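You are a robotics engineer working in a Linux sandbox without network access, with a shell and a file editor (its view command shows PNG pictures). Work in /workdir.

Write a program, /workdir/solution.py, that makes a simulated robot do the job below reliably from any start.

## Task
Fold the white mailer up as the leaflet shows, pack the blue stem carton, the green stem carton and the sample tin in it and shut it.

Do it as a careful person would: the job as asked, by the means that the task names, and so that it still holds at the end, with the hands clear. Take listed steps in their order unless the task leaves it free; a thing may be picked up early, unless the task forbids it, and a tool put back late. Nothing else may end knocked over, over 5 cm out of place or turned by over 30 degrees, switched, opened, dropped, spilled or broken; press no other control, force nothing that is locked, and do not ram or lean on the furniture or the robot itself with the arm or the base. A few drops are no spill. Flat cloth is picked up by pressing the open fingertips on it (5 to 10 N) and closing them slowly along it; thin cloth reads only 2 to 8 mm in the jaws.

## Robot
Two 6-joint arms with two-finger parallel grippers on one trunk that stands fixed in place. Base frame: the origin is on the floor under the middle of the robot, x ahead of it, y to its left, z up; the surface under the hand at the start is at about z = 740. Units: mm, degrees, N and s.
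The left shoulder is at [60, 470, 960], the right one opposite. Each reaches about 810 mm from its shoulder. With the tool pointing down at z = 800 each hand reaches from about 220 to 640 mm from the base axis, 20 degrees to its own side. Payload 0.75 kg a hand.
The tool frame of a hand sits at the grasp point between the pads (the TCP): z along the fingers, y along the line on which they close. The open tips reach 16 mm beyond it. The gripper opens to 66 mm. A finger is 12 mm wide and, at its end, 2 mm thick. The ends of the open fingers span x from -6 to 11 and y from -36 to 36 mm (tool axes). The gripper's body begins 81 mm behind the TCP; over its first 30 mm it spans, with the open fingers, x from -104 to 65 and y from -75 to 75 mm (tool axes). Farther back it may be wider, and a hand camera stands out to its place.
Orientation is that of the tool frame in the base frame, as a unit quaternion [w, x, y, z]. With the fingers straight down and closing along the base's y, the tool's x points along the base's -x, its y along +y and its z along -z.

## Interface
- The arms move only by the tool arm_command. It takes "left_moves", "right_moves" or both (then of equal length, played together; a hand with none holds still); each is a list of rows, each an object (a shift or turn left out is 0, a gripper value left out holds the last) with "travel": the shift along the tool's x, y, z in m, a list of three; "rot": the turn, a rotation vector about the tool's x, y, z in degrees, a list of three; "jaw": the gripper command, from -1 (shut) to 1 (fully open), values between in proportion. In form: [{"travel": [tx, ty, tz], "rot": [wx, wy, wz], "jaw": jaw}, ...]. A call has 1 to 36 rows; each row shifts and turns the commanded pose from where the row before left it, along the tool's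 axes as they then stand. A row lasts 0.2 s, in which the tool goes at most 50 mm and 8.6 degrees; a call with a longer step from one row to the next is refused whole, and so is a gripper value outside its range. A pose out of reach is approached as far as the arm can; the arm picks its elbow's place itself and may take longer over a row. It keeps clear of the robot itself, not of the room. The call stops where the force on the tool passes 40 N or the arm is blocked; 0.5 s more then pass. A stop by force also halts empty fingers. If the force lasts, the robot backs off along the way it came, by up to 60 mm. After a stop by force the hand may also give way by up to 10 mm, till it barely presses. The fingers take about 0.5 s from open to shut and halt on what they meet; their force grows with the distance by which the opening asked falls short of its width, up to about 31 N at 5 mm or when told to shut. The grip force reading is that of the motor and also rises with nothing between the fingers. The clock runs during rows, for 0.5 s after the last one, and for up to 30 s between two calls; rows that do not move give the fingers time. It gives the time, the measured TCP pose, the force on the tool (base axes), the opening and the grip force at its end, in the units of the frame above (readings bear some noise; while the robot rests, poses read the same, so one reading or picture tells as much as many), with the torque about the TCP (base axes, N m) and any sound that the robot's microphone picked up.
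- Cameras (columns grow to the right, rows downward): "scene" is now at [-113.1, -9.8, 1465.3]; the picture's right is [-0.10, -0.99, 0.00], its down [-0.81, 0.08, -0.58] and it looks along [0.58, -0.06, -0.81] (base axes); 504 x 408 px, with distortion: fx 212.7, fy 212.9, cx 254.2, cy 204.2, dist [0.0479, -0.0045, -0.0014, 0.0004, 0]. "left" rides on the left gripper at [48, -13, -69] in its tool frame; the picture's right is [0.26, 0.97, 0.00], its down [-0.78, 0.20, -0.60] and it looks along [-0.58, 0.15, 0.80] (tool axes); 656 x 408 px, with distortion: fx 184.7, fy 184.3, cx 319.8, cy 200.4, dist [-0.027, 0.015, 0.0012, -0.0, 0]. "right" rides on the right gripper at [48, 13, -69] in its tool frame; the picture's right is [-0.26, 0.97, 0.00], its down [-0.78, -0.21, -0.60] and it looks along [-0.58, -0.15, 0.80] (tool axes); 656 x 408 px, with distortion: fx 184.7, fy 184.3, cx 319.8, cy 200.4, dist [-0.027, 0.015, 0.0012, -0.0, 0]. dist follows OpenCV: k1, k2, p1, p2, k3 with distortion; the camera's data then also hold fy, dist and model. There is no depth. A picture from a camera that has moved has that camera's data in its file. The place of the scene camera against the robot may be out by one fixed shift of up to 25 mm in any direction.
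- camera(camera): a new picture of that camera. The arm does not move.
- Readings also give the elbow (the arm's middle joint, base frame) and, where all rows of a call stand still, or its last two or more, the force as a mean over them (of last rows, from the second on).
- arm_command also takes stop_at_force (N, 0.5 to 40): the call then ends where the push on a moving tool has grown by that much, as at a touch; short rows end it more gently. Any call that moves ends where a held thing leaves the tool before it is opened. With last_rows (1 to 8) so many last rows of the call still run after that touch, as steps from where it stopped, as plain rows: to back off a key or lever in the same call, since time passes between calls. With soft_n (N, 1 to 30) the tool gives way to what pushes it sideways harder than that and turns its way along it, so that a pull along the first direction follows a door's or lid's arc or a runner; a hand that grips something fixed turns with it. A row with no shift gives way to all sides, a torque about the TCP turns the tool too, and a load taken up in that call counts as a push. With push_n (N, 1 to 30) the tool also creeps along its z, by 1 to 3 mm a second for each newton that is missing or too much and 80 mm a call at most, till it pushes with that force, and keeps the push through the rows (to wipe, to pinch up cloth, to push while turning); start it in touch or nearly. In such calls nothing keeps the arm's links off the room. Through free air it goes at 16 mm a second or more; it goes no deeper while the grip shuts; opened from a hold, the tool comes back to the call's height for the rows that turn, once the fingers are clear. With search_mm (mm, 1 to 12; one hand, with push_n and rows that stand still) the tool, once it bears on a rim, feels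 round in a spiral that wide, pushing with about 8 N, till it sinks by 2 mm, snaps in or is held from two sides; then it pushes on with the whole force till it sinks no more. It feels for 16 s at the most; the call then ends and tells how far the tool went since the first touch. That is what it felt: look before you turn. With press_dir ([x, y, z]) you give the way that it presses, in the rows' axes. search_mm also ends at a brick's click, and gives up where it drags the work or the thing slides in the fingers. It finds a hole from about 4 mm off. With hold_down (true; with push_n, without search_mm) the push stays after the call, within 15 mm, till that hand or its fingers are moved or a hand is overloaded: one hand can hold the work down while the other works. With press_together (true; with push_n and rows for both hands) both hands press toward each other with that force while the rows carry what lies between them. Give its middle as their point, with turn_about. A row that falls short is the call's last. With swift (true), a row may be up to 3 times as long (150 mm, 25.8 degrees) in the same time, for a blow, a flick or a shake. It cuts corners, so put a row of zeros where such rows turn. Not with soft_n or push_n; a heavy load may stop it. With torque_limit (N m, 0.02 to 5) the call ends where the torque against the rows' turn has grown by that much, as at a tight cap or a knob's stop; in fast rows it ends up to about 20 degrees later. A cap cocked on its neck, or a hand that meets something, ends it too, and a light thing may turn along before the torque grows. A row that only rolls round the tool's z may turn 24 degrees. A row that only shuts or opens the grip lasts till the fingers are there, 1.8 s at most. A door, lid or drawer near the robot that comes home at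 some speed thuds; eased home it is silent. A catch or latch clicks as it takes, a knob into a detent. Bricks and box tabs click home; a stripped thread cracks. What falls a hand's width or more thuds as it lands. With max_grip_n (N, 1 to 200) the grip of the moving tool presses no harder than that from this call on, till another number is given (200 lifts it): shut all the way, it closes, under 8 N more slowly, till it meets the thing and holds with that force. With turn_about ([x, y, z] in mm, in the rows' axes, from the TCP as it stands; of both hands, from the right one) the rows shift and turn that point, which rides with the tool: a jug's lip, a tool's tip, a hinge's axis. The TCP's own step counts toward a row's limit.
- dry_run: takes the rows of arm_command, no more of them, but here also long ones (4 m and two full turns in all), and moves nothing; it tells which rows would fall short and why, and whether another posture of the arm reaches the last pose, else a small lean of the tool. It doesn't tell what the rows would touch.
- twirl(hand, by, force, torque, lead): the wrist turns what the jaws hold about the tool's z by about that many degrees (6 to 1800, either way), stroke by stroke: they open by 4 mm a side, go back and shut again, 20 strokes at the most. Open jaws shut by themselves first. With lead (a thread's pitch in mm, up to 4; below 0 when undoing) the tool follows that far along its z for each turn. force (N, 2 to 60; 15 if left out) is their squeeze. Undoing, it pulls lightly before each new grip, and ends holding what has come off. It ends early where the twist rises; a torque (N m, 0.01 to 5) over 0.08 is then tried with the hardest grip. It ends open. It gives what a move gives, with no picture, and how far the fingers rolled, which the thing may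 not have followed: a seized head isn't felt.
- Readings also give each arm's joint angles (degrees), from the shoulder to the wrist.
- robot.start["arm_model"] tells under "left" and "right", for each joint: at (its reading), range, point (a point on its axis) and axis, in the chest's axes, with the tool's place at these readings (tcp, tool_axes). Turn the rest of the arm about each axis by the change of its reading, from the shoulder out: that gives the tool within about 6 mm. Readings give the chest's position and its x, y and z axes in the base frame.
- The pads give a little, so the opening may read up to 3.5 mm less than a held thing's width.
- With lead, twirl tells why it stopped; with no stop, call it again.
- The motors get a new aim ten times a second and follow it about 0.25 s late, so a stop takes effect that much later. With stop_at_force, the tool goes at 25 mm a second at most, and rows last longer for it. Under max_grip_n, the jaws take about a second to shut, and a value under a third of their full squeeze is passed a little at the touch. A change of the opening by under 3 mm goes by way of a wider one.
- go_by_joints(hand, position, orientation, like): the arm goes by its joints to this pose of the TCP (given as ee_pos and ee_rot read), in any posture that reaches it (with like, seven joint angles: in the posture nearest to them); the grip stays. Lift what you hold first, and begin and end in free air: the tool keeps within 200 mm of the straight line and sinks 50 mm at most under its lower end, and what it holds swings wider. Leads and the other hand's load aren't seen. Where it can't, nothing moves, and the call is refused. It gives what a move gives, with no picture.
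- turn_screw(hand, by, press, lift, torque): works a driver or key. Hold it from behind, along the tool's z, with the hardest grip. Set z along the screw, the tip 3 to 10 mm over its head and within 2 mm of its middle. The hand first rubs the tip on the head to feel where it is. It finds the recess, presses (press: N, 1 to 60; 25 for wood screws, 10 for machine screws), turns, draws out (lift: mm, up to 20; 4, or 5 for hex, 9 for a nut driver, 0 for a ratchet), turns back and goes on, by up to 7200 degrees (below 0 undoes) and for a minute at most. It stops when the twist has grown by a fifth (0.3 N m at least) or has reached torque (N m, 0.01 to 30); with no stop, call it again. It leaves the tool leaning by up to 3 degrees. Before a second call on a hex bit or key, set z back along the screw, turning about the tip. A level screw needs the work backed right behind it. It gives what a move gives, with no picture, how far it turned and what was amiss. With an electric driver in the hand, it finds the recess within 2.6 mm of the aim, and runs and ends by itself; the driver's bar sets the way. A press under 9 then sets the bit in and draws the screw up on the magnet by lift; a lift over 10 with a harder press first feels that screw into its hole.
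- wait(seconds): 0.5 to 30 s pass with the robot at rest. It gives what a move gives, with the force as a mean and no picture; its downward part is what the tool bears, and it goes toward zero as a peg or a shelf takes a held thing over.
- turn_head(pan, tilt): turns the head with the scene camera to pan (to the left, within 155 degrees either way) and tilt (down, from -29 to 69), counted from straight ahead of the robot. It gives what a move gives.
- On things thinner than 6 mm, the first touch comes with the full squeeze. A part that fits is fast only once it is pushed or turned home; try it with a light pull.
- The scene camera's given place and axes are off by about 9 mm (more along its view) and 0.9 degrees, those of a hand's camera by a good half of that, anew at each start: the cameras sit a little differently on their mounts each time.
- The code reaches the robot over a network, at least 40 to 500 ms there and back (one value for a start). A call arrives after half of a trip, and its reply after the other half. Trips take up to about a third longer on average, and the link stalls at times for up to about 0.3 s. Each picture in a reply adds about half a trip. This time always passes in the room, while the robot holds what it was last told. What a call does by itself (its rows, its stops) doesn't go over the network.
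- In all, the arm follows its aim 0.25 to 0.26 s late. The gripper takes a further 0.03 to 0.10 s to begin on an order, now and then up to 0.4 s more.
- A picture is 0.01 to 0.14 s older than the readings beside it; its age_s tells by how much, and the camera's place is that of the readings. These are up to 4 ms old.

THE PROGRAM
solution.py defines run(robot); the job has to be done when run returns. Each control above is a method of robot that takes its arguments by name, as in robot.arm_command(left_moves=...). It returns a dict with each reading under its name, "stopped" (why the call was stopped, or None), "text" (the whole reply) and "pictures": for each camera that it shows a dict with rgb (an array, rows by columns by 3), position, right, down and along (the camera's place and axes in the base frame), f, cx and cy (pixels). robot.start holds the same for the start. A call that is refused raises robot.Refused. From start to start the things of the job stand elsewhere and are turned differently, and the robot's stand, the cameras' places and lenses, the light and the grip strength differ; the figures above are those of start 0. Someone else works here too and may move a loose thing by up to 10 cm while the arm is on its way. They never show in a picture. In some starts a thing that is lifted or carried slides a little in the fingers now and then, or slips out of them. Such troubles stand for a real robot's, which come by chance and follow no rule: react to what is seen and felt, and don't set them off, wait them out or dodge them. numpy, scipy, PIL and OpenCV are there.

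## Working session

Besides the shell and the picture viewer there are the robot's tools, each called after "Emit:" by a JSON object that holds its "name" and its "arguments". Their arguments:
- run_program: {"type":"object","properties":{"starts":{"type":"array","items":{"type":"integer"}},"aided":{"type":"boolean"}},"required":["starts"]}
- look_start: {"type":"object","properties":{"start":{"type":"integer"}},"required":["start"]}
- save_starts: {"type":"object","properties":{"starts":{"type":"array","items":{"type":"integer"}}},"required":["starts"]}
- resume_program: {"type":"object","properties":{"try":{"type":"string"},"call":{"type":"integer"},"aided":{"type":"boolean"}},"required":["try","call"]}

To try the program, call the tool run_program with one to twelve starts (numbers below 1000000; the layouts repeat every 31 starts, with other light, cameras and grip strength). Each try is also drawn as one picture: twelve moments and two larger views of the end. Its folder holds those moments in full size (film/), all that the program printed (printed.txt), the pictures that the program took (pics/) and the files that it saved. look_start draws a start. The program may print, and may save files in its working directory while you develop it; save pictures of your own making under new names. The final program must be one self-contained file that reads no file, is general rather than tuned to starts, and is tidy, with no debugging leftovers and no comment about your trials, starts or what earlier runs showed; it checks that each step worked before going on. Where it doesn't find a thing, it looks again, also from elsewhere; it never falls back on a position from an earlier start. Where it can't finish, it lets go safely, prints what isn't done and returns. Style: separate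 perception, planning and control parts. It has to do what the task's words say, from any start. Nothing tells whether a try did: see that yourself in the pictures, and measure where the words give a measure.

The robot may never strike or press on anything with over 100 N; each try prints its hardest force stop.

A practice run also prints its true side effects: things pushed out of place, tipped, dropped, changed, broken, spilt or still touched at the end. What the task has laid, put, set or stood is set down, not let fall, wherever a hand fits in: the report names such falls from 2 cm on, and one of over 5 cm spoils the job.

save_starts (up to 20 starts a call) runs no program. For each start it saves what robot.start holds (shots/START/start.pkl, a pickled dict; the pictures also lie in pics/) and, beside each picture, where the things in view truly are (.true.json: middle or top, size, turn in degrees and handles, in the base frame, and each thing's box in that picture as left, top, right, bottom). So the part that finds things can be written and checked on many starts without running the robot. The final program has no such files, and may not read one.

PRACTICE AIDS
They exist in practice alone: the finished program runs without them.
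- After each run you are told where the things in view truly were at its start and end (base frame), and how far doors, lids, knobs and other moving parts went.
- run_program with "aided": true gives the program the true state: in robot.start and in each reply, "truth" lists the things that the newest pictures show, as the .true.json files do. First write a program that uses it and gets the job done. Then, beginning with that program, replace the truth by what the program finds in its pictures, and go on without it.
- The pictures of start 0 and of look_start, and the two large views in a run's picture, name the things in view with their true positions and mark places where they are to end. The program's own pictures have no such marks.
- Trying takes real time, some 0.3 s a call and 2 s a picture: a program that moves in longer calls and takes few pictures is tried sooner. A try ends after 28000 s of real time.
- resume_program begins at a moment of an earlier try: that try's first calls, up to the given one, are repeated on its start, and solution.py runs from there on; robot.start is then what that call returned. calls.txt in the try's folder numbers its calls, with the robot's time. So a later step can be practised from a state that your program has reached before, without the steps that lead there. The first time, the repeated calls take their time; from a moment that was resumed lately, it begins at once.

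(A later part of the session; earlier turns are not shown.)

Emit:
{"name": "run_program", "arguments": {"starts": [149,150,152,153,154,155,156,157,158,159,160,161], "aided": false}}

```text
start 149: the program ran to its end; ended at 1619 s after 751 calls; force stops 0; side effects: none; picture: runs/083_start149/film.png
truly, at the start (base frame, mm): white mailer middle [342.0, -164.0, 741.0], turned -62.0 degrees; blue stem carton middle [423.0, 106.0, 749.0], turned 28.0 degrees; white mailer inside top [345.0, -162.0, 743.0], turned -62.0 degrees; green stem carton middle [316.0, -405.0, 749.0], turned 17.0 degrees; sample tin middle [541.0, -327.0, 748.0], turned -107.0 degrees; white mailer left wall top middle [270.0, -27.0, 741.0], turned to 0.0 degrees (shut 90.0, open 0.0); white mailer left inner wall middle [254.0, 3.0, 741.0], turned to 0.0 degrees (shut 90.0, open 0.0); white mailer left outer wall middle [286.0, -58.0, 741.0], turned to -0.0 degrees (shut 90.0, open 0.0); white mailer left back ear middle [366.0, -29.0, 741.0], turned to 0.0 degrees (shut 90.0, open 0.0); white mailer left front ear middle [217.0, -107.0, 741.0], turned to -0.0 degrees (shut 90.0, open 0.0); white mailer right front ear middle [318.0, -299.0, 741.0], turned to -0.0 degrees (shut 90.0, open 0.0); white mailer left lid wing middle [445.0, 4.0, 741.0], turned to 0.0 degrees (shut 90.0, open 0.0); white mailer back wall middle [418.0, -124.0, 741.0], turned to -0.0 degrees (shut 90.0, open 0.0); white mailer right outer wall middle [398.0, -270.0, 741.0], turned to -0.0 degrees (shut 90.0, open 0.0); white mailer right wall top middle [414.0, -301.0, 741.0], turned to 0.0 degrees (shut 90.0, open 0.0); white mailer front wall middle [266.0, -204.0, 741.0], turned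 to 0.0 degrees (shut 90.0, open 0.0)
truly, at the end (base frame, mm): white mailer middle [393.0, -21.0, 741.0], turned -92.0 degrees; white mailer inside top [397.0, -21.0, 743.0], turned -92.0 degrees; white mailer right wall top middle [390.0, -106.0, 805.0], turned to 82.8 degrees (shut 90.0, open 0.0); white mailer right outer wall middle [390.0, -110.0, 773.0], turned to 89.6 degrees (shut 90.0, open 0.0); white mailer right inner wall middle [390.0, -102.0, 774.0], turned to 96.5 degrees (shut 90.0, open 0.0); white mailer right lid wing middle [391.0, -97.0, 779.0], turned to 93.3 degrees (shut 90.0, open 0.0); white mailer left wall top middle [395.0, 64.0, 805.0], turned to 84.3 degrees (shut 90.0, open 0.0); white mailer left outer wall middle [395.0, 67.0, 773.0], turned to 89.6 degrees (shut 90.0, open 0.0); white mailer left inner wall middle [395.0, 60.0, 774.0], turned to 95.0 degrees (shut 90.0, open 0.0); white mailer left lid wing middle [396.0, 56.0, 779.0], turned to 89.1 degrees (shut 90.0, open 0.0); white mailer lid middle [393.0, -21.0, 802.0], turned to 91.2 degrees (shut 90.0, open 0.0); white mailer front wall middle [338.0, -19.0, 773.0], turned to 88.9 degrees (shut 90.0, open 0.0); white mailer tuck flap middle [341.0, -19.0, 772.0], turned to 88.4 degrees (shut 90.0, open 0.0)
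truly, parts that move: white mailer left wall top turns from 90 (shut) to 0 (open) degrees: 0 at the start, -0.2 to 98.9 on the way, 84.3 at the end; white mailer left inner wall turns from 90 (shut) to 0 (open) degrees: 0 at the start, -0.1 to 108.3 on the way, 95 at the end; white mailer left outer wall turns from 90 (shut) to 0 (open) degrees: -0 at the start, -0.2 to 90.4 on the way, 89.6 at the end; white mailer left back ear turns from 90 (shut) to 0 (open) degrees: 0 at the start, -57.4 to 153.6 on the way, 89.4 at the end; white mailer left front ear turns from 90 (shut) to 0 (open) degrees: -0 at the start, -41 to 165.4 on the way, 89.5 at the end; white mailer right front ear turns from 90 (shut) to 0 (open) degrees: -0 at the start, -40.9 to 155.3 on the way, 89.5 at the end; white mailer left lid wing turns from 90 (shut) to 0 (open) degrees: 0 at the start, -15.1 to 152.1 on the way, 89.1 at the end; white mailer back wall turns from 90 (shut) to 0 (open) degrees: -0 at the start, -0 to 156.5 on the way, 91.2 at the end
The mailer is folded, packed and shut.

start 150: the program ran to its end; ended at 1548 s after 690 calls; force stops 1, the hardest at 40 N; side effects: none; picture: runs/083_start150/film.png
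truly, at the start (base frame, mm): white mailer middle [409.0, -123.0, 741.0], turned -114.0 degrees; blue stem carton middle [401.0, 156.0, 749.0], turned 1.0 degrees; white mailer inside top [413.0, -124.0, 743.0], turned -114.0 degrees; green stem carton middle [354.0, -388.0, 749.0], turned -6.0 degrees; sample tin middle [459.0, -354.0, 748.0], turned -70.0 degrees; white mailer front wall middle [331.0, -88.0, 741.0], turned to 0.0 degrees (shut 90.0, open 0.0); white mailer left front ear middle [376.0, 11.0, 741.0], turned to -0.0 degrees (shut 90.0, open 0.0); white mailer left outer wall middle [458.0, -13.0, 741.0], turned to -0.0 degrees (shut 90.0, open 0.0); white mailer right front ear middle [288.0, -188.0, 741.0], turned to -0.0 degrees (shut 90.0, open 0.0); white mailer right inner wall middle [332.0, -296.0, 741.0], turned to 0.0 degrees (shut 90.0, open 0.0); white mailer left wall top middle [472.0, 19.0, 741.0], turned to 0.0 degrees (shut 90.0, open 0.0); white mailer right wall top middle [346.0, -264.0, 741.0], turned to 0.0 degrees (shut 90.0, open 0.0); white mailer right back ear middle [442.0, -256.0, 741.0], turned to 0.0 degrees (shut 90.0, open 0.0); white mailer left inner wall middle [486.0, 50.0, 741.0], turned to 0.0 degrees (shut 90.0, open 0.0); white mailer right outer wall middle [360.0, -232.0, 741.0], turned to -0.0 degrees (shut 90.0, open 0.0); white mailer right lid wing middle [523.0, -283.0, 741.0], turned to 0.0 degrees (shut 90.0, open 0.0)
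truly, at the end (base frame, mm): white mailer middle [379.0, -11.0, 742.0], turned -89.0 degrees; white mailer inside top [383.0, -11.0, 743.0], turned -89.0 degrees; white mailer right wall top middle [380.0, -97.0, 805.0], turned to 87.7 degrees (shut 90.0, open 0.0); white mailer right outer wall middle [380.0, -100.0, 773.0], turned to 89.6 degrees (shut 90.0, open 0.0); white mailer right inner wall middle [380.0, -93.0, 774.0], turned to 91.7 degrees (shut 90.0, open 0.0); white mailer right lid wing middle [381.0, -89.0, 779.0], turned to 89.1 degrees (shut 90.0, open 0.0); white mailer left wall top middle [378.0, 74.0, 804.0], turned to 95.0 degrees (shut 90.0, open 0.0); white mailer left outer wall middle [378.0, 77.0, 773.0], turned to 89.6 degrees (shut 90.0, open 0.0); white mailer left inner wall middle [378.0, 70.0, 773.0], turned to 84.8 degrees (shut 90.0, open 0.0); white mailer left lid wing middle [379.0, 66.0, 779.0], turned to 88.6 degrees (shut 90.0, open 0.0); white mailer lid middle [380.0, -11.0, 802.0], turned to 91.7 degrees (shut 90.0, open 0.0); white mailer front wall middle [325.0, -12.0, 773.0], turned to 89.7 degrees (shut 90.0, open 0.0); white mailer tuck flap middle [328.0, -12.0, 772.0], turned to 87.8 degrees (shut 90.0, open 0.0)
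truly, parts that move: white mailer front wall turns from 90 (shut) to 0 (open) degrees: 0 at the start, 0 to 153.4 on the way, 89.7 at the end; white mailer left front ear turns from 90 (shut) to 0 (open) degrees: -0 at the start, -46.1 to 166.9 on the way, 89.5 at the end; white mailer left outer wall turns from 90 (shut) to 0 (open) degrees: -0 at the start, -0.1 to 90.4 on the way, 89.6 at the end; white mailer right front ear turns from 90 (shut) to 0 (open) degrees: -0 at the start, -46.1 to 152.7 on the way, 89.5 at the end; white mailer right inner wall turns from 90 (shut) to 0 (open) degrees: 0 at the start, 0 to 109 on the way, 91.7 at the end; white mailer left wall top turns from 90 (shut) to 0 (open) degrees: 0 at the start, -0.1 to 99.1 on the way, 95 at the end; white mailer right wall top turns from 90 (shut) to 0 (open) degrees: 0 at the start, -0.3 to 99.2 on the way, 87.7 at the end; white mailer right back ear turns from 90 (shut) to 0 (open) degrees: 0 at the start, -66.9 to 146.2 on the way, 89.5 at the end
The mailer is folded, packed and shut.

start 152: the program ran to its end; ended at 1459 s after 681 calls; force stops 0; side effects: none; picture: runs/083_start152/film.png
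truly, at the start (base frame, mm): white mailer middle [326.0, -109.0, 741.0], turned -77.0 degrees; blue stem carton middle [393.0, 150.0, 749.0], turned 10.0 degrees; white mailer inside top [330.0, -108.0, 743.0], turned -77.0 degrees; green stem carton middle [352.0, -420.0, 749.0], turned -23.0 degrees; sample tin middle [544.0, -374.0, 748.0], turned -86.0 degrees; white mailer left back ear middle [384.0, 15.0, 741.0], turned to 0.0 degrees (shut 90.0, open 0.0); white mailer left outer wall middle [300.0, 8.0, 741.0], turned to -0.0 degrees (shut 90.0, open 0.0); white mailer left wall top middle [292.0, 42.0, 741.0], turned to 0.0 degrees (shut 90.0, open 0.0); white mailer right inner wall middle [367.0, -294.0, 741.0], turned to 0.0 degrees (shut 90.0, open 0.0); white mailer left inner wall middle [284.0, 75.0, 741.0], turned to 0.0 degrees (shut 90.0, open 0.0); white mailer right wall top middle [360.0, -260.0, 741.0], turned to 0.0 degrees (shut 90.0, open 0.0); white mailer left lid wing middle [469.0, 26.0, 741.0], turned to 0.0 degrees (shut 90.0, open 0.0); white mailer back wall middle [409.0, -91.0, 741.0], turned to -0.0 degrees (shut 90.0, open 0.0); white mailer right outer wall middle [352.0, -226.0, 741.0], turned to -0.0 degrees (shut 90.0, open 0.0); white mailer right front ear middle [267.0, -234.0, 741.0], turned to -0.0 degrees (shut 90.0, open 0.0); white mailer left front ear middle [220.0, -21.0, 741.0], turned to -0.0 degrees (shut 90.0, open 0.0)
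truly, at the end (base frame, mm): white mailer middle [379.0, -12.0, 742.0], turned -93.0 degrees; white mailer inside top [383.0, -12.0, 743.0], turned -93.0 degrees; white mailer right wall top middle [375.0, -97.0, 805.0], turned to 82.3 degrees (shut 90.0, open 0.0); white mailer left wall top middle [384.0, 73.0, 804.0], turned to 95.0 degrees (shut 90.0, open 0.0); white mailer right outer wall middle [374.0, -100.0, 773.0], turned to 89.6 degrees (shut 90.0, open 0.0); white mailer right front ear middle [343.0, -95.0, 773.0], turned to 89.5 degrees (shut 90.0, open 0.0); white mailer right inner wall middle [375.0, -93.0, 774.0], turned to 97.0 degrees (shut 90.0, open 0.0); white mailer right lid wing middle [376.0, -89.0, 779.0], turned to 89.1 degrees (shut 90.0, open 0.0); white mailer left outer wall middle [384.0, 77.0, 773.0], turned to 89.6 degrees (shut 90.0, open 0.0); white mailer left lid wing middle [384.0, 66.0, 779.0], turned to 88.3 degrees (shut 90.0, open 0.0); white mailer lid middle [379.0, -12.0, 802.0], turned to 91.2 degrees (shut 90.0, open 0.0)
truly, parts that move: white mailer left back ear turns from 90 (shut) to 0 (open) degrees: 0 at the start, -71.1 to 142.9 on the way, 89.5 at the end; white mailer left outer wall turns from 90 (shut) to 0 (open) degrees: -0 at the start, -0.1 to 90.4 on the way, 89.6 at the end; white mailer left wall top turns from 90 (shut) to 0 (open) degrees: 0 at the start, 0 to 98.9 on the way, 95 at the end; white mailer right inner wall turns from 90 (shut) to 0 (open) degrees: 0 at the start, -0.3 to 102.6 on the way, 97 at the end; white mailer left inner wall turns from 90 (shut) to 0 (open) degrees: 0 at the start, 0 to 108.5 on the way, 85 at the end; white mailer right wall top turns from 90 (shut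) to 0 (open) degrees: 0 at the start, 0 to 99.1 on the way, 82.3 at the end; white mailer left lid wing turns from 90 (shut) to 0 (open) degrees: 0 at the start, -19.9 to 146.8 on the way, 88.3 at the end; white mailer back wall turns from 90 (shut) to 0 (open) degrees: -0 at the start, -0 to 160.4 on the way, 91.2 at the end
The mailer is folded, packed and shut.

start 153: the program ran to its end; ended at 1411 s after 662 calls; force stops 0; side effects: none; picture: runs/083_start153/film.png
truly, at the start (base frame, mm): white mailer middle [421.0, -124.0, 741.0], turned -115.0 degrees; blue stem carton middle [362.0, 161.0, 749.0], turned -19.0 degrees; white mailer inside top [424.0, -125.0, 743.0], turned -115.0 degrees; green stem carton middle [465.0, -439.0, 749.0], turned -18.0 degrees; sample tin middle [435.0, -350.0, 748.0], turned -122.0 degrees; white mailer left front ear middle [390.0, 10.0, 741.0], turned to -0.0 degrees (shut 90.0, open 0.0); white mailer front wall middle [343.0, -88.0, 741.0], turned to 0.0 degrees (shut 90.0, open 0.0); white mailer right inner wall middle [341.0, -295.0, 741.0], turned to 0.0 degrees (shut 90.0, open 0.0); white mailer right wall top middle [355.0, -264.0, 741.0], turned to 0.0 degrees (shut 90.0, open 0.0); white mailer right outer wall middle [370.0, -232.0, 741.0], turned to -0.0 degrees (shut 90.0, open 0.0); white mailer right front ear middle [298.0, -187.0, 741.0], turned to -0.0 degrees (shut 90.0, open 0.0); white mailer left outer wall middle [471.0, -15.0, 741.0], turned to -0.0 degrees (shut 90.0, open 0.0); white mailer right back ear middle [451.0, -258.0, 741.0], turned to 0.0 degrees (shut 90.0, open 0.0); white mailer left wall top middle [486.0, 17.0, 741.0], turned to 0.0 degrees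 (shut 90.0, open 0.0); white mailer left inner wall middle [500.0, 48.0, 741.0], turned to 0.0 degrees (shut 90.0, open 0.0); white mailer right lid wing middle [532.0, -286.0, 741.0], turned to 0.0 degrees (shut 90.0, open 0.0)
truly, at the end (base frame, mm): white mailer middle [396.0, -16.0, 741.0], turned -88.0 degrees; white mailer inside top [400.0, -16.0, 743.0], turned -88.0 degrees; white mailer right wall top middle [400.0, -101.0, 805.0], turned to 82.4 degrees (shut 90.0, open 0.0); white mailer right outer wall middle [400.0, -105.0, 773.0], turned to 89.6 degrees (shut 90.0, open 0.0); white mailer right inner wall middle [400.0, -98.0, 774.0], turned to 96.8 degrees (shut 90.0, open 0.0); white mailer right lid wing middle [401.0, -93.0, 779.0], turned to 89.1 degrees (shut 90.0, open 0.0); white mailer left wall top middle [393.0, 69.0, 805.0], turned to 80.6 degrees (shut 90.0, open 0.0); white mailer left outer wall middle [393.0, 72.0, 773.0], turned to 89.6 degrees (shut 90.0, open 0.0); white mailer left inner wall middle [393.0, 65.0, 775.0], turned to 98.6 degrees (shut 90.0, open 0.0); white mailer left lid wing middle [395.0, 61.0, 779.0], turned to 89.1 degrees (shut 90.0, open 0.0); white mailer lid middle [397.0, -16.0, 802.0], turned to 91.3 degrees (shut 90.0, open 0.0); white mailer front wall middle [342.0, -18.0, 773.0], turned to 89.3 degrees (shut 90.0, open 0.0); white mailer tuck flap middle [345.0, -18.0, 772.0], turned to 88.3 degrees (shut 90.0, open 0.0)
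truly, parts that move: white mailer left front ear turns from 90 (shut) to 0 (open) degrees: -0 at the start, -43 to 166.6 on the way, 89.5 at the end; white mailer front wall turns from 90 (shut) to 0 (open) degrees: 0 at the start, 0 to 152.5 on the way, 89.3 at the end; white mailer right inner wall turns from 90 (shut) to 0 (open) degrees: 0 at the start, -0.2 to 108.6 on the way, 96.8 at the end; white mailer right wall top turns from 90 (shut) to 0 (open) degrees: 0 at the start, -0.4 to 98.8 on the way, 82.4 at the end; white mailer right outer wall turns from 90 (shut) to 0 (open) degrees: -0 at the start, -0 to 90.4 on the way, 89.6 at the end; white mailer right front ear turns from 90 (shut) to 0 (open) degrees: -0 at the start, -43 to 152.7 on the way, 89.5 at the end; white mailer left outer wall turns from 90 (shut) to 0 (open) degrees: -0 at the start, -0.1 to 90.4 on the way, 89.6 at the end; white mailer right back ear turns from 90 (shut) to 0 (open) degrees: 0 at the start, -66.2 to 143.6 on the way, 89.5 at the end
The mailer is folded, packed and shut.

start 154: the program ran to its end; ended at 1482 s after 710 calls; force stops 1, the hardest at 40 N; side effects: none; picture: runs/083_start154/film.png
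truly, at the start (base frame, mm): white mailer middle [384.0, -99.0, 741.0], turned -102.0 degrees; blue stem carton middle [316.0, 154.0, 749.0], turned -11.0 degrees; white mailer inside top [388.0, -100.0, 743.0], turned -102.0 degrees; green stem carton middle [457.0, -444.0, 749.0], turned 18.0 degrees; sample tin middle [478.0, -352.0, 748.0], turned -120.0 degrees; white mailer left front ear middle [324.0, 24.0, 741.0], turned to -0.0 degrees (shut 90.0, open 0.0); white mailer left outer wall middle [409.0, 18.0, 741.0], turned to -0.0 degrees (shut 90.0, open 0.0); white mailer left wall top middle [416.0, 52.0, 741.0], turned to 0.0 degrees (shut 90.0, open 0.0); white mailer left inner wall middle [423.0, 86.0, 741.0], turned to 0.0 degrees (shut 90.0, open 0.0); white mailer right inner wall middle [346.0, -285.0, 741.0], turned to 0.0 degrees (shut 90.0, open 0.0); white mailer front wall middle [301.0, -82.0, 741.0], turned to 0.0 degrees (shut 90.0, open 0.0); white mailer right wall top middle [353.0, -251.0, 741.0], turned to 0.0 degrees (shut 90.0, open 0.0); white mailer left back ear middle [489.0, -10.0, 741.0], turned to 0.0 degrees (shut 90.0, open 0.0); white mailer right outer wall middle [360.0, -217.0, 741.0], turned to -0.0 degrees (shut 90.0, open 0.0); white mailer right back ear middle [445.0, -223.0, 741.0], turned to 0.0 degrees (shut 90.0, open 0.0); white mailer back wall middle [468.0, -117.0, 741.0], turned to -0.0 degrees (shut 90.0, open 0.0)
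truly, at the end (base frame, mm): white mailer middle [388.0, -10.0, 741.0], turned -91.0 degrees; white mailer inside top [392.0, -10.0, 743.0], turned -91.0 degrees; white mailer right wall top middle [386.0, -95.0, 805.0], turned to 83.2 degrees (shut 90.0, open 0.0); white mailer right outer wall middle [386.0, -98.0, 773.0], turned to 89.6 degrees (shut 90.0, open 0.0); white mailer left wall top middle [390.0, 76.0, 804.0], turned to 91.9 degrees (shut 90.0, open 0.0); white mailer right inner wall middle [387.0, -91.0, 774.0], turned to 96.1 degrees (shut 90.0, open 0.0); white mailer right lid wing middle [388.0, -86.0, 779.0], turned to 91.8 degrees (shut 90.0, open 0.0); white mailer left outer wall middle [390.0, 79.0, 773.0], turned to 89.6 degrees (shut 90.0, open 0.0); white mailer left inner wall middle [390.0, 72.0, 773.0], turned to 87.4 degrees (shut 90.0, open 0.0); white mailer left lid wing middle [391.0, 67.0, 779.0], turned to 90.8 degrees (shut 90.0, open 0.0); white mailer lid middle [389.0, -10.0, 802.0], turned to 91.6 degrees (shut 90.0, open 0.0); white mailer front wall middle [334.0, -9.0, 773.0], turned to 89.6 degrees (shut 90.0, open 0.0); white mailer tuck flap middle [337.0, -9.0, 772.0], turned to 88.0 degrees (shut 90.0, open 0.0)
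truly, parts that move: white mailer left front ear turns from 90 (shut) to 0 (open) degrees: -0 at the start, -48.7 to 172 on the way, 89.5 at the end; white mailer left outer wall turns from 90 (shut) to 0 (open) degrees: -0 at the start, -2 to 90.4 on the way, 89.6 at the end; white mailer left wall top turns from 90 (shut) to 0 (open) degrees: 0 at the start, -0.3 to 98.8 on the way, 91.9 at the end; white mailer left inner wall turns from 90 (shut) to 0 (open) degrees: 0 at the start, 0 to 109.7 on the way, 87.4 at the end; white mailer right inner wall turns from 90 (shut) to 0 (open) degrees: 0 at the start, -0.2 to 108.9 on the way, 96.1 at the end; white mailer front wall turns from 90 (shut) to 0 (open) degrees: 0 at the start, 0 to 154.1 on the way, 89.6 at the end; white mailer right wall top turns from 90 (shut) to 0 (open) degrees: 0 at the start, 0 to 99 on the way, 83.2 at the end; white mailer left back ear turns from 90 (shut) to 0 (open) degrees: 0 at the start, -69.2 to 151.5 on the way, 89.4 at the end
The mailer is folded, packed and shut.

start 155: the program ran to its end; ended at 1381 s after 649 calls; force stops 0; side effects: none; picture: runs/083_start155/film.png
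truly, at the start (base frame, mm): white mailer middle [350.0, -94.0, 741.0], turned -97.0 degrees; blue stem carton middle [372.0, 167.0, 749.0], turned -6.0 degrees; white mailer inside top [354.0, -94.0, 743.0], turned -97.0 degrees; green stem carton middle [378.0, -355.0, 749.0], turned 40.0 degrees; sample tin middle [520.0, -342.0, 748.0], turned -61.0 degrees; white mailer right inner wall middle [327.0, -281.0, 741.0], turned to 0.0 degrees (shut 90.0, open 0.0); white mailer left outer wall middle [364.0, 25.0, 741.0], turned to -0.0 degrees (shut 90.0, open 0.0); white mailer left wall top middle [369.0, 60.0, 741.0], turned to 0.0 degrees (shut 90.0, open 0.0); white mailer left inner wall middle [373.0, 94.0, 741.0], turned to 0.0 degrees (shut 90.0, open 0.0); white mailer left front ear middle [279.0, 24.0, 741.0], turned to -0.0 degrees (shut 90.0, open 0.0); white mailer right wall top middle [331.0, -247.0, 741.0], turned to 0.0 degrees (shut 90.0, open 0.0); white mailer left back ear middle [446.0, 4.0, 741.0], turned to 0.0 degrees (shut 90.0, open 0.0); white mailer right outer wall middle [335.0, -213.0, 741.0], turned to -0.0 degrees (shut 90.0, open 0.0); white mailer right back ear middle [420.0, -212.0, 741.0], turned to 0.0 degrees (shut 90.0, open 0.0); white mailer front wall middle [265.0, -83.0, 741.0], turned to 0.0 degrees (shut 90.0, open 0.0); white mailer back wall middle [435.0, -104.0, 741.0], turned to -0.0 degrees (shut 90.0, open 0.0)
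truly, at the end (base frame, mm): white mailer middle [392.0, -7.0, 741.0], turned -87.0 degrees; white mailer inside top [396.0, -7.0, 743.0], turned -87.0 degrees; white mailer right wall top middle [396.0, -92.0, 805.0], turned to 81.7 degrees (shut 90.0, open 0.0); white mailer left wall top middle [388.0, 78.0, 805.0], turned to 81.1 degrees (shut 90.0, open 0.0); white mailer right outer wall middle [396.0, -96.0, 773.0], turned to 89.6 degrees (shut 90.0, open 0.0); white mailer right inner wall middle [396.0, -88.0, 775.0], turned to 97.6 degrees (shut 90.0, open 0.0); white mailer right lid wing middle [396.0, -84.0, 779.0], turned to 89.1 degrees (shut 90.0, open 0.0); white mailer left outer wall middle [388.0, 81.0, 773.0], turned to 89.6 degrees (shut 90.0, open 0.0); white mailer left inner wall middle [388.0, 74.0, 775.0], turned to 98.2 degrees (shut 90.0, open 0.0); white mailer left lid wing middle [390.0, 70.0, 779.0], turned to 89.1 degrees (shut 90.0, open 0.0); white mailer lid middle [392.0, -7.0, 802.0], turned to 91.2 degrees (shut 90.0, open 0.0)
truly, parts that move: white mailer right inner wall turns from 90 (shut) to 0 (open) degrees: 0 at the start, -0.2 to 109 on the way, 97.6 at the end; white mailer left outer wall turns from 90 (shut) to 0 (open) degrees: -0 at the start, -0.2 to 90.4 on the way, 89.6 at the end; white mailer left wall top turns from 90 (shut) to 0 (open) degrees: 0 at the start, 0 to 98.7 on the way, 81.1 at the end; white mailer left inner wall turns from 90 (shut) to 0 (open) degrees: 0 at the start, 0 to 107.8 on the way, 98.2 at the end; white mailer left front ear turns from 90 (shut) to 0 (open) degrees: -0 at the start, -42 to 172 on the way, 89.5 at the end; white mailer right wall top turns from 90 (shut)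 to 0 (open) degrees: 0 at the start, -0.1 to 98.7 on the way, 81.7 at the end; white mailer left back ear turns from 90 (shut) to 0 (open) degrees: 0 at the start, -70.4 to 149.5 on the way, 89.5 at the end; white mailer right outer wall turns from 90 (shut) to 0 (open) degrees: -0 at the start, -0.3 to 90.4 on the way, 89.6 at the end
The mailer is folded, packed and shut.

start 156: the program ran to its end; ended at 1510 s after 688 calls; force stops 0; side effects: none; picture: runs/083_start156/film.png
truly, at the start (base frame, mm): white mailer middle [319.0, -144.0, 741.0], turned -98.0 degrees; blue stem carton middle [356.0, 150.0, 749.0], turned 15.0 degrees; white mailer inside top [322.0, -144.0, 743.0], turned -98.0 degrees; green stem carton middle [297.0, -434.0, 749.0], turned -9.0 degrees; sample tin middle [468.0, -373.0, 748.0], turned -92.0 degrees; white mailer left front ear middle [251.0, -24.0, 741.0], turned to -0.0 degrees (shut 90.0, open 0.0); white mailer left outer wall middle [336.0, -25.0, 741.0], turned to -0.0 degrees (shut 90.0, open 0.0); white mailer left wall top middle [341.0, 10.0, 741.0], turned to 0.0 degrees (shut 90.0, open 0.0); white mailer left inner wall middle [345.0, 44.0, 741.0], turned to 0.0 degrees (shut 90.0, open 0.0); white mailer front wall middle [234.0, -131.0, 741.0], turned to -0.0 degrees (shut 90.0, open 0.0); white mailer left back ear middle [417.0, -48.0, 741.0], turned to 0.0 degrees (shut 90.0, open 0.0); white mailer back wall middle [403.0, -156.0, 741.0], turned to -0.0 degrees (shut 90.0, open 0.0); white mailer right front ear middle [220.0, -239.0, 741.0], turned to -0.0 degrees (shut 90.0, open 0.0); white mailer left lid wing middle [501.0, -69.0, 741.0], turned to 0.0 degrees (shut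 90.0, open 0.0); white mailer right outer wall middle [301.0, -262.0, 741.0], turned to -0.0 degrees (shut 90.0, open 0.0); white mailer right inner wall middle [292.0, -331.0, 741.0], turned to 0.0 degrees (shut 90.0, open 0.0)
truly, at the end (base frame, mm): white mailer middle [384.0, -18.0, 741.0], turned -89.0 degrees; white mailer inside top [388.0, -18.0, 743.0], turned -89.0 degrees; white mailer right wall top middle [386.0, -103.0, 805.0], turned to 82.6 degrees (shut 90.0, open 0.0); white mailer right outer wall middle [386.0, -107.0, 773.0], turned to 89.6 degrees (shut 90.0, open 0.0); white mailer right inner wall middle [386.0, -100.0, 774.0], turned to 96.7 degrees (shut 90.0, open 0.0); white mailer right lid wing middle [387.0, -94.0, 779.0], turned to 92.5 degrees (shut 90.0, open 0.0); white mailer left wall top middle [382.0, 67.0, 805.0], turned to 86.5 degrees (shut 90.0, open 0.0); white mailer left outer wall middle [382.0, 70.0, 773.0], turned to 89.6 degrees (shut 90.0, open 0.0); white mailer left inner wall middle [382.0, 63.0, 774.0], turned to 93.2 degrees (shut 90.0, open 0.0); white mailer left lid wing middle [384.0, 59.0, 779.0], turned to 88.7 degrees (shut 90.0, open 0.0); white mailer lid middle [385.0, -18.0, 802.0], turned to 91.2 degrees (shut 90.0, open 0.0); white mailer front wall middle [330.0, -19.0, 773.0], turned to 89.2 degrees (shut 90.0, open 0.0); white mailer tuck flap middle [333.0, -19.0, 772.0], turned to 88.4 degrees (shut 90.0, open 0.0)
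truly, parts that move: white mailer left front ear turns from 90 (shut) to 0 (open) degrees: -0 at the start, -38.1 to 165.9 on the way, 89.5 at the end; white mailer left outer wall turns from 90 (shut) to 0 (open) degrees: -0 at the start, -0.2 to 90.4 on the way, 89.6 at the end; white mailer left wall top turns from 90 (shut) to 0 (open) degrees: 0 at the start, 0 to 99 on the way, 86.5 at the end; white mailer left inner wall turns from 90 (shut) to 0 (open) degrees: 0 at the start, 0 to 108.2 on the way, 93.2 at the end; white mailer front wall turns from 90 (shut) to 0 (open) degrees: -0 at the start, -0 to 151.3 on the way, 89.2 at the end; white mailer left back ear turns from 90 (shut) to 0 (open) degrees: 0 at the start, -72.4 to 152.6 on the way, 89.5 at the end; white mailer back wall turns from 90 (shut) to 0 (open) degrees: -0 at the start, -0 to 160.8 on the way, 91.2 at the end; white mailer right front ear turns from 90 (shut) to 0 (open) degrees: -0 at the start, -38.1 to 154.3 on the way, 89.5 at the end
The mailer is folded, packed and shut.

start 157: the program ran to its end; ended at 1516 s after 723 calls; force stops 0; side effects: none; picture: runs/083_start157/film.png
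truly, at the start (base frame, mm): white mailer middle [387.0, -107.0, 741.0], turned -127.0 degrees; blue stem carton middle [357.0, 125.0, 749.0], turned -9.0 degrees; white mailer inside top [390.0, -110.0, 743.0], turned -127.0 degrees; green stem carton middle [336.0, -411.0, 749.0], turned -7.0 degrees; sample tin middle [364.0, -324.0, 748.0], turned -118.0 degrees; white mailer front wall middle [319.0, -56.0, 741.0], turned to 0.0 degrees (shut 90.0, open 0.0); white mailer left front ear middle [384.0, 30.0, 741.0], turned to -0.0 degrees (shut 90.0, open 0.0); white mailer right inner wall middle [274.0, -259.0, 741.0], turned to 0.0 degrees (shut 90.0, open 0.0); white mailer right front ear middle [254.0, -144.0, 741.0], turned to -0.0 degrees (shut 90.0, open 0.0); white mailer left outer wall middle [459.0, -11.0, 741.0], turned to -0.0 degrees (shut 90.0, open 0.0); white mailer right wall top middle [294.0, -231.0, 741.0], turned to 0.0 degrees (shut 90.0, open 0.0); white mailer right back ear middle [389.0, -245.0, 741.0], turned to 0.0 degrees (shut 90.0, open 0.0); white mailer left wall top middle [479.0, 17.0, 741.0], turned to 0.0 degrees (shut 90.0, open 0.0); white mailer right lid wing middle [463.0, -289.0, 741.0], turned to 0.0 degrees (shut 90.0, open 0.0); white mailer right outer wall middle [315.0, -203.0, 741.0], turned to -0.0 degrees (shut 90.0, open 0.0); white mailer left inner wall middle [500.0, 44.0, 741.0], turned to 0.0 degrees (shut 90.0, open 0.0)
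truly, at the end (base frame, mm): white mailer middle [393.0, -15.0, 742.0], turned -91.0 degrees; white mailer inside top [397.0, -15.0, 743.0], turned -91.0 degrees; white mailer right wall top middle [391.0, -100.0, 805.0], turned to 81.9 degrees (shut 90.0, open 0.0); white mailer right outer wall middle [391.0, -104.0, 773.0], turned to 89.6 degrees (shut 90.0, open 0.0); white mailer right inner wall middle [391.0, -97.0, 774.0], turned to 97.4 degrees (shut 90.0, open 0.0); white mailer left wall top middle [395.0, 70.0, 804.0], turned to 94.9 degrees (shut 90.0, open 0.0); white mailer right lid wing middle [393.0, -91.0, 779.0], turned to 92.1 degrees (shut 90.0, open 0.0); white mailer left outer wall middle [395.0, 73.0, 773.0], turned to 89.6 degrees (shut 90.0, open 0.0); white mailer left inner wall middle [395.0, 66.0, 773.0], turned to 84.9 degrees (shut 90.0, open 0.0); white mailer left lid wing middle [396.0, 62.0, 779.0], turned to 88.5 degrees (shut 90.0, open 0.0); white mailer lid middle [394.0, -15.0, 802.0], turned to 91.7 degrees (shut 90.0, open 0.0); white mailer front wall middle [339.0, -14.0, 773.0], turned to 89.7 degrees (shut 90.0, open 0.0); white mailer tuck flap middle [342.0, -14.0, 772.0], turned to 87.9 degrees (shut 90.0, open 0.0)
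truly, parts that move: white mailer front wall turns from 90 (shut) to 0 (open) degrees: 0 at the start, 0 to 153.9 on the way, 89.7 at the end; white mailer left front ear turns from 90 (shut) to 0 (open) degrees: -0 at the start, -47.9 to 172 on the way, 89.5 at the end; white mailer right inner wall turns from 90 (shut) to 0 (open) degrees: 0 at the start, -0.1 to 108.4 on the way, 97.4 at the end; white mailer right front ear turns from 90 (shut) to 0 (open) degrees: -0 at the start, -47.9 to 153.7 on the way, 89.5 at the end; white mailer left outer wall turns from 90 (shut) to 0 (open) degrees: -0 at the start, -0.5 to 90.4 on the way, 89.6 at the end; white mailer right wall top turns from 90 (shut) to 0 (open) degrees: 0 at the start, -0.2 to 99.3 on the way, 81.9 at the end; white mailer right back ear turns from 90 (shut) to 0 (open) degrees: 0 at the start, -69.7 to 146.4 on the way, 89.5 at the end; white mailer left wall top turns from 90 (shut) to 0 (open) degrees: 0 at the start, -0.2 to 99.1 on the way, 94.9 at the end
The mailer is folded, packed and shut.

start 158: the program ran to its end; ended at 1797 s after 717 calls; force stops 0; side effects: none; picture: runs/083_start158/film.png
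truly, at the start (base frame, mm): white mailer middle [385.0, -112.0, 741.0], turned -122.0 degrees; blue stem carton middle [370.0, 134.0, 749.0], turned 9.0 degrees; white mailer inside top [389.0, -115.0, 743.0], turned -122.0 degrees; green stem carton middle [402.0, -448.0, 749.0], turned -3.0 degrees; sample tin middle [480.0, -391.0, 748.0], turned -89.0 degrees; white mailer front wall middle [313.0, -68.0, 741.0], turned to 0.0 degrees (shut 90.0, open 0.0); white mailer left front ear middle [371.0, 24.0, 741.0], turned to -0.0 degrees (shut 90.0, open 0.0); white mailer right front ear middle [257.0, -160.0, 741.0], turned to -0.0 degrees (shut 90.0, open 0.0); white mailer left outer wall middle [449.0, -11.0, 741.0], turned to -0.0 degrees (shut 90.0, open 0.0); white mailer left wall top middle [467.0, 19.0, 741.0], turned to 0.0 degrees (shut 90.0, open 0.0); white mailer right outer wall middle [322.0, -214.0, 741.0], turned to -0.0 degrees (shut 90.0, open 0.0); white mailer left inner wall middle [485.0, 48.0, 741.0], turned to 0.0 degrees (shut 90.0, open 0.0); white mailer back wall middle [458.0, -158.0, 741.0], turned to -0.0 degrees (shut 90.0, open 0.0); white mailer right wall top middle [304.0, -244.0, 741.0], turned to 0.0 degrees (shut 90.0, open 0.0); white mailer left back ear middle [514.0, -64.0, 741.0], turned to 0.0 degrees (shut 90.0, open 0.0); white mailer right inner wall middle [286.0, -273.0, 741.0], turned to 0.0 degrees (shut 90.0, open 0.0)
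truly, at the end (base frame, mm): white mailer middle [377.0, 0.0, 742.0], turned -92.0 degrees; white mailer inside top [381.0, 0.0, 743.0], turned -92.0 degrees; white mailer right wall top middle [374.0, -85.0, 805.0], turned to 81.8 degrees (shut 90.0, open 0.0); white mailer left wall top middle [380.0, 85.0, 804.0], turned to 95.0 degrees (shut 90.0, open 0.0); white mailer right outer wall middle [374.0, -89.0, 773.0], turned to 89.6 degrees (shut 90.0, open 0.0); white mailer right inner wall middle [374.0, -81.0, 775.0], turned to 97.5 degrees (shut 90.0, open 0.0); white mailer right lid wing middle [376.0, -75.0, 779.0], turned to 93.9 degrees (shut 90.0, open 0.0); white mailer left outer wall middle [380.0, 88.0, 773.0], turned to 89.6 degrees (shut 90.0, open 0.0); white mailer left inner wall middle [380.0, 81.0, 773.0], turned to 84.4 degrees (shut 90.0, open 0.0); white mailer left lid wing middle [382.0, 77.0, 779.0], turned to 89.0 degrees (shut 90.0, open 0.0); white mailer lid middle [378.0, 0.0, 802.0], turned to 91.9 degrees (shut 90.0, open 0.0)
truly, parts that move: white mailer front wall turns from 90 (shut) to 0 (open) degrees: 0 at the start, 0 to 152.7 on the way, 89.9 at the end; white mailer left front ear turns from 90 (shut) to 0 (open) degrees: -0 at the start, -43.7 to 165.6 on the way, 89.5 at the end; white mailer right front ear turns from 90 (shut) to 0 (open) degrees: -0 at the start, -43.7 to 155.7 on the way, 89.5 at the end; white mailer left outer wall turns from 90 (shut) to 0 (open) degrees: -0 at the start, -0.1 to 90.4 on the way, 89.6 at the end; white mailer left wall top turns from 90 (shut) to 0 (open) degrees: 0 at the start, -0.8 to 99 on the way, 95 at the end; white mailer right outer wall turns from 90 (shut)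 to 0 (open) degrees: -0 at the start, -0.2 to 90.4 on the way, 89.6 at the end; white mailer left inner wall turns from 90 (shut) to 0 (open) degrees: 0 at the start, -0.4 to 108.8 on the way, 84.4 at the end; white mailer back wall turns from 90 (shut) to 0 (open) degrees: -0 at the start, -0 to 160.2 on the way, 90.5 at the end
The mailer is folded, packed and shut.

start 159: the program ran to its end; ended at 1623 s after 679 calls; force stops 0; side effects: none; picture: runs/083_start159/film.png
truly, at the start (base frame, mm): white mailer middle [416.0, -152.0, 741.0], turned -109.0 degrees; blue stem carton middle [469.0, 131.0, 749.0], turned -5.0 degrees; white mailer inside top [420.0, -153.0, 743.0], turned -109.0 degrees; green stem carton middle [305.0, -433.0, 749.0], turned -14.0 degrees; sample tin middle [458.0, -416.0, 748.0], turned -98.0 degrees; white mailer left front ear middle [372.0, -22.0, 741.0], turned to -0.0 degrees (shut 90.0, open 0.0); white mailer front wall middle [336.0, -125.0, 741.0], turned to 0.0 degrees (shut 90.0, open 0.0); white mailer left outer wall middle [455.0, -39.0, 741.0], turned to -0.0 degrees (shut 90.0, open 0.0); white mailer left wall top middle [466.0, -6.0, 741.0], turned to 0.0 degrees (shut 90.0, open 0.0); white mailer right front ear middle [301.0, -228.0, 741.0], turned to -0.0 degrees (shut 90.0, open 0.0); white mailer left inner wall middle [477.0, 27.0, 741.0], turned to 0.0 degrees (shut 90.0, open 0.0); white mailer right inner wall middle [355.0, -331.0, 741.0], turned to 0.0 degrees (shut 90.0, open 0.0); white mailer left back ear middle [531.0, -76.0, 741.0], turned to 0.0 degrees (shut 90.0, open 0.0); white mailer right outer wall middle [377.0, -266.0, 741.0], turned to -0.0 degrees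 (shut 90.0, open 0.0); white mailer right wall top middle [366.0, -299.0, 741.0], turned to 0.0 degrees (shut 90.0, open 0.0); white mailer back wall middle [497.0, -180.0, 741.0], turned to -0.0 degrees (shut 90.0, open 0.0)
truly, at the end (base frame, mm): white mailer middle [382.0, -13.0, 742.0], turned -91.0 degrees; white mailer inside top [386.0, -13.0, 743.0], turned -91.0 degrees; white mailer right wall top middle [381.0, -98.0, 805.0], turned to 81.8 degrees (shut 90.0, open 0.0); white mailer right outer wall middle [381.0, -102.0, 773.0], turned to 89.6 degrees (shut 90.0, open 0.0); white mailer right inner wall middle [381.0, -95.0, 775.0], turned to 97.4 degrees (shut 90.0, open 0.0); white mailer left wall top middle [383.0, 72.0, 804.0], turned to 94.9 degrees (shut 90.0, open 0.0); white mailer right lid wing middle [382.0, -90.0, 779.0], turned to 90.2 degrees (shut 90.0, open 0.0); white mailer left outer wall middle [383.0, 75.0, 773.0], turned to 89.6 degrees (shut 90.0, open 0.0); white mailer left lid wing middle [384.0, 64.0, 779.0], turned to 89.5 degrees (shut 90.0, open 0.0); white mailer lid middle [382.0, -13.0, 802.0], turned to 91.2 degrees (shut 90.0, open 0.0); white mailer front wall middle [327.0, -13.0, 773.0], turned to 89.1 degrees (shut 90.0, open 0.0); white mailer tuck flap middle [330.0, -13.0, 772.0], turned to 88.4 degrees (shut 90.0, open 0.0)
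truly, parts that move: white mailer left front ear turns from 90 (shut) to 0 (open) degrees: -0 at the start, -44.4 to 171.1 on the way, 89.5 at the end; white mailer front wall turns from 90 (shut) to 0 (open) degrees: 0 at the start, 0 to 152.9 on the way, 89.1 at the end; white mailer left outer wall turns from 90 (shut) to 0 (open) degrees: -0 at the start, -1.9 to 90.4 on the way, 89.6 at the end; white mailer left wall top turns from 90 (shut) to 0 (open) degrees: 0 at the start, -0.2 to 99.1 on the way, 94.9 at the end; white mailer right front ear turns from 90 (shut) to 0 (open) degrees: -0 at the start, -44.4 to 154.5 on the way, 89.5 at the end; white mailer left inner wall turns from 90 (shut) to 0 (open) degrees: 0 at the start, 0 to 109.1 on the way, 84.6 at the end; white mailer right inner wall turns from 90 (shut) to 0 (open) degrees: 0 at the start, -0.1 to 108.3 on the way, 97.4 at the end; white mailer left back ear turns from 90 (shut) to 0 (open) degrees: 0 at the start, -68.8 to 156.2 on the way, 89.5 at the end
The mailer is folded, packed and shut.

start 160: the program ran to its end; ended at 1392 s after 669 calls; force stops 0; side effects: none; picture: runs/083_start160/film.png
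truly, at the start (base frame, mm): white mailer middle [329.0, -128.0, 741.0], turned -75.0 degrees; blue stem carton middle [299.0, 137.0, 749.0], turned 9.0 degrees; white mailer inside top [332.0, -127.0, 743.0], turned -75.0 degrees; green stem carton middle [466.0, -429.0, 749.0], turned -2.0 degrees; sample tin middle [522.0, -264.0, 748.0], turned -117.0 degrees; white mailer right inner wall middle [378.0, -311.0, 741.0], turned to 0.0 degrees (shut 90.0, open 0.0); white mailer right wall top middle [369.0, -278.0, 741.0], turned to 0.0 degrees (shut 90.0, open 0.0); white mailer right outer wall middle [360.0, -244.0, 741.0], turned to -0.0 degrees (shut 90.0, open 0.0); white mailer right front ear middle [276.0, -255.0, 741.0], turned to -0.0 degrees (shut 90.0, open 0.0); white mailer right back ear middle [438.0, -211.0, 741.0], turned to 0.0 degrees (shut 90.0, open 0.0); white mailer left wall top middle [288.0, 21.0, 741.0], turned to 0.0 degrees (shut 90.0, open 0.0); white mailer left inner wall middle [279.0, 54.0, 741.0], turned to 0.0 degrees (shut 90.0, open 0.0); white mailer left outer wall middle [297.0, -12.0, 741.0], turned to -0.0 degrees (shut 90.0, open 0.0); white mailer front wall middle [246.0, -151.0, 741.0], turned to 0.0 degrees (shut 90.0, open 0.0); white mailer left back ear middle [381.0, -1.0, 741.0], turned to 0.0 degrees (shut 90.0, open 0.0); white mailer left front ear middle [219.0, -46.0, 741.0], turned to -0.0 degrees (shut 90.0, open 0.0)
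truly, at the end (base frame, mm): white mailer middle [384.0, -10.0, 742.0], turned -88.0 degrees; white mailer inside top [388.0, -10.0, 743.0], turned -88.0 degrees; white mailer right wall top middle [387.0, -96.0, 805.0], turned to 82.0 degrees (shut 90.0, open 0.0); white mailer left wall top middle [381.0, 75.0, 804.0], turned to 94.9 degrees (shut 90.0, open 0.0); white mailer right outer wall middle [387.0, -99.0, 773.0], turned to 89.6 degrees (shut 90.0, open 0.0); white mailer right inner wall middle [387.0, -92.0, 774.0], turned to 97.3 degrees (shut 90.0, open 0.0); white mailer right lid wing middle [388.0, -88.0, 779.0], turned to 89.1 degrees (shut 90.0, open 0.0); white mailer left outer wall middle [381.0, 78.0, 773.0], turned to 89.6 degrees (shut 90.0, open 0.0); white mailer left inner wall middle [381.0, 71.0, 773.0], turned to 84.6 degrees (shut 90.0, open 0.0); white mailer left lid wing middle [383.0, 67.0, 779.0], turned to 88.9 degrees (shut 90.0, open 0.0); white mailer lid middle [385.0, -10.0, 802.0], turned to 91.5 degrees (shut 90.0, open 0.0); white mailer front wall middle [330.0, -12.0, 773.0], turned to 89.1 degrees (shut 90.0, open 0.0)
truly, parts that move: white mailer right inner wall turns from 90 (shut) to 0 (open) degrees: 0 at the start, -0.1 to 109.4 on the way, 97.3 at the end; white mailer right wall top turns from 90 (shut) to 0 (open) degrees: 0 at the start, 0 to 99.2 on the way, 82 at the end; white mailer right outer wall turns from 90 (shut) to 0 (open) degrees: -0 at the start, -0.3 to 90.4 on the way, 89.6 at the end; white mailer right front ear turns from 90 (shut) to 0 (open) degrees: -0 at the start, -46.1 to 155.1 on the way, 89.5 at the end; white mailer right back ear turns from 90 (shut) to 0 (open) degrees: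 0 at the start, -65.1 to 145.2 on the way, 89.5 at the end; white mailer left wall top turns from 90 (shut) to 0 (open) degrees: 0 at the start, -0.1 to 98.8 on the way, 94.9 at the end; white mailer left inner wall turns from 90 (shut) to 0 (open) degrees: 0 at the start, 0 to 109.1 on the way, 84.6 at the end; white mailer left outer wall turns from 90 (shut) to 0 (open) degrees: -0 at the start, -0.3 to 90.4 on the way, 89.6 at the end
The mailer is folded, packed and shut.

start 161: the program ran to its end; ended at 1449 s after 688 calls; force stops 0; side effects: none; picture: runs/083_start161/film.png
truly, at the start (base frame, mm): white mailer middle [345.0, -142.0, 741.0], turned -120.0 degrees; blue stem carton middle [297.0, 92.0, 749.0], turned -9.0 degrees; white mailer inside top [349.0, -144.0, 743.0], turned -120.0 degrees; green stem carton middle [370.0, -379.0, 749.0], turned 35.0 degrees; sample tin middle [527.0, -376.0, 748.0], turned -98.0 degrees; white mailer left front ear middle [327.0, -6.0, 741.0], turned to -0.0 degrees (shut 90.0, open 0.0); white mailer left outer wall middle [405.0, -38.0, 741.0], turned to -0.0 degrees (shut 90.0, open 0.0); white mailer left wall top middle [423.0, -8.0, 741.0], turned to 0.0 degrees (shut 90.0, open 0.0); white mailer left inner wall middle [440.0, 21.0, 741.0], turned to 0.0 degrees (shut 90.0, open 0.0); white mailer front wall middle [271.0, -100.0, 741.0], turned to 0.0 degrees (shut 90.0, open 0.0); white mailer left back ear middle [472.0, -90.0, 741.0], turned to 0.0 degrees (shut 90.0, open 0.0); white mailer right inner wall middle [250.0, -306.0, 741.0], turned to 0.0 degrees (shut 90.0, open 0.0); white mailer right wall top middle [268.0, -276.0, 741.0], turned to 0.0 degrees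 (shut 90.0, open 0.0); white mailer back wall middle [419.0, -185.0, 741.0], turned to -0.0 degrees (shut 90.0, open 0.0); white mailer right back ear middle [363.0, -279.0, 741.0], turned to 0.0 degrees (shut 90.0, open 0.0); white mailer right outer wall middle [285.0, -246.0, 741.0], turned to -0.0 degrees (shut 90.0, open 0.0)
truly, at the end (base frame, mm): white mailer middle [390.0, -15.0, 742.0], turned -91.0 degrees; white mailer inside top [394.0, -15.0, 743.0], turned -91.0 degrees; white mailer right wall top middle [388.0, -100.0, 805.0], turned to 82.2 degrees (shut 90.0, open 0.0); white mailer right outer wall middle [388.0, -103.0, 773.0], turned to 89.6 degrees (shut 90.0, open 0.0); white mailer left wall top middle [391.0, 70.0, 804.0], turned to 95.0 degrees (shut 90.0, open 0.0); white mailer right inner wall middle [388.0, -96.0, 774.0], turned to 97.1 degrees (shut 90.0, open 0.0); white mailer right lid wing middle [389.0, -92.0, 779.0], turned to 89.1 degrees (shut 90.0, open 0.0); white mailer left outer wall middle [391.0, 74.0, 773.0], turned to 89.6 degrees (shut 90.0, open 0.0); white mailer left inner wall middle [391.0, 67.0, 773.0], turned to 85.1 degrees (shut 90.0, open 0.0); white mailer left lid wing middle [392.0, 63.0, 779.0], turned to 88.2 degrees (shut 90.0, open 0.0); white mailer lid middle [390.0, -15.0, 802.0], turned to 91.2 degrees (shut 90.0, open 0.0); white mailer front wall middle [335.0, -14.0, 773.0], turned to 88.8 degrees (shut 90.0, open 0.0)
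truly, parts that move: white mailer left front ear turns from 90 (shut) to 0 (open) degrees: -0 at the start, -47.1 to 172 on the way, 89.5 at the end; white mailer left outer wall turns from 90 (shut) to 0 (open) degrees: -0 at the start, -0.7 to 90.4 on the way, 89.6 at the end; white mailer left wall top turns from 90 (shut) to 0 (open) degrees: 0 at the start, -0.3 to 98.7 on the way, 95 at the end; white mailer left inner wall turns from 90 (shut) to 0 (open) degrees: 0 at the start, -0.1 to 109.3 on the way, 85.1 at the end; white mailer front wall turns from 90 (shut) to 0 (open) degrees: 0 at the start, 0 to 153.6 on the way, 88.8 at the end; white mailer left back ear turns from 90 (shut) to 0 (open) degrees: 0 at the start, -54.5 to 152.8 on the way, 89.5 at the end; white mailer right inner wall turns from 90 (shut) to 0 (open) degrees: 0 at the start, 0 to 109.3 on the way, 97.1 at the end; white mailer right wall top turns from 90 (shut) to 0 (open) degrees: 0 at the start, -0.2 to 98.6 on the way, 82.2 at the end
The mailer is folded, packed and shut.
```

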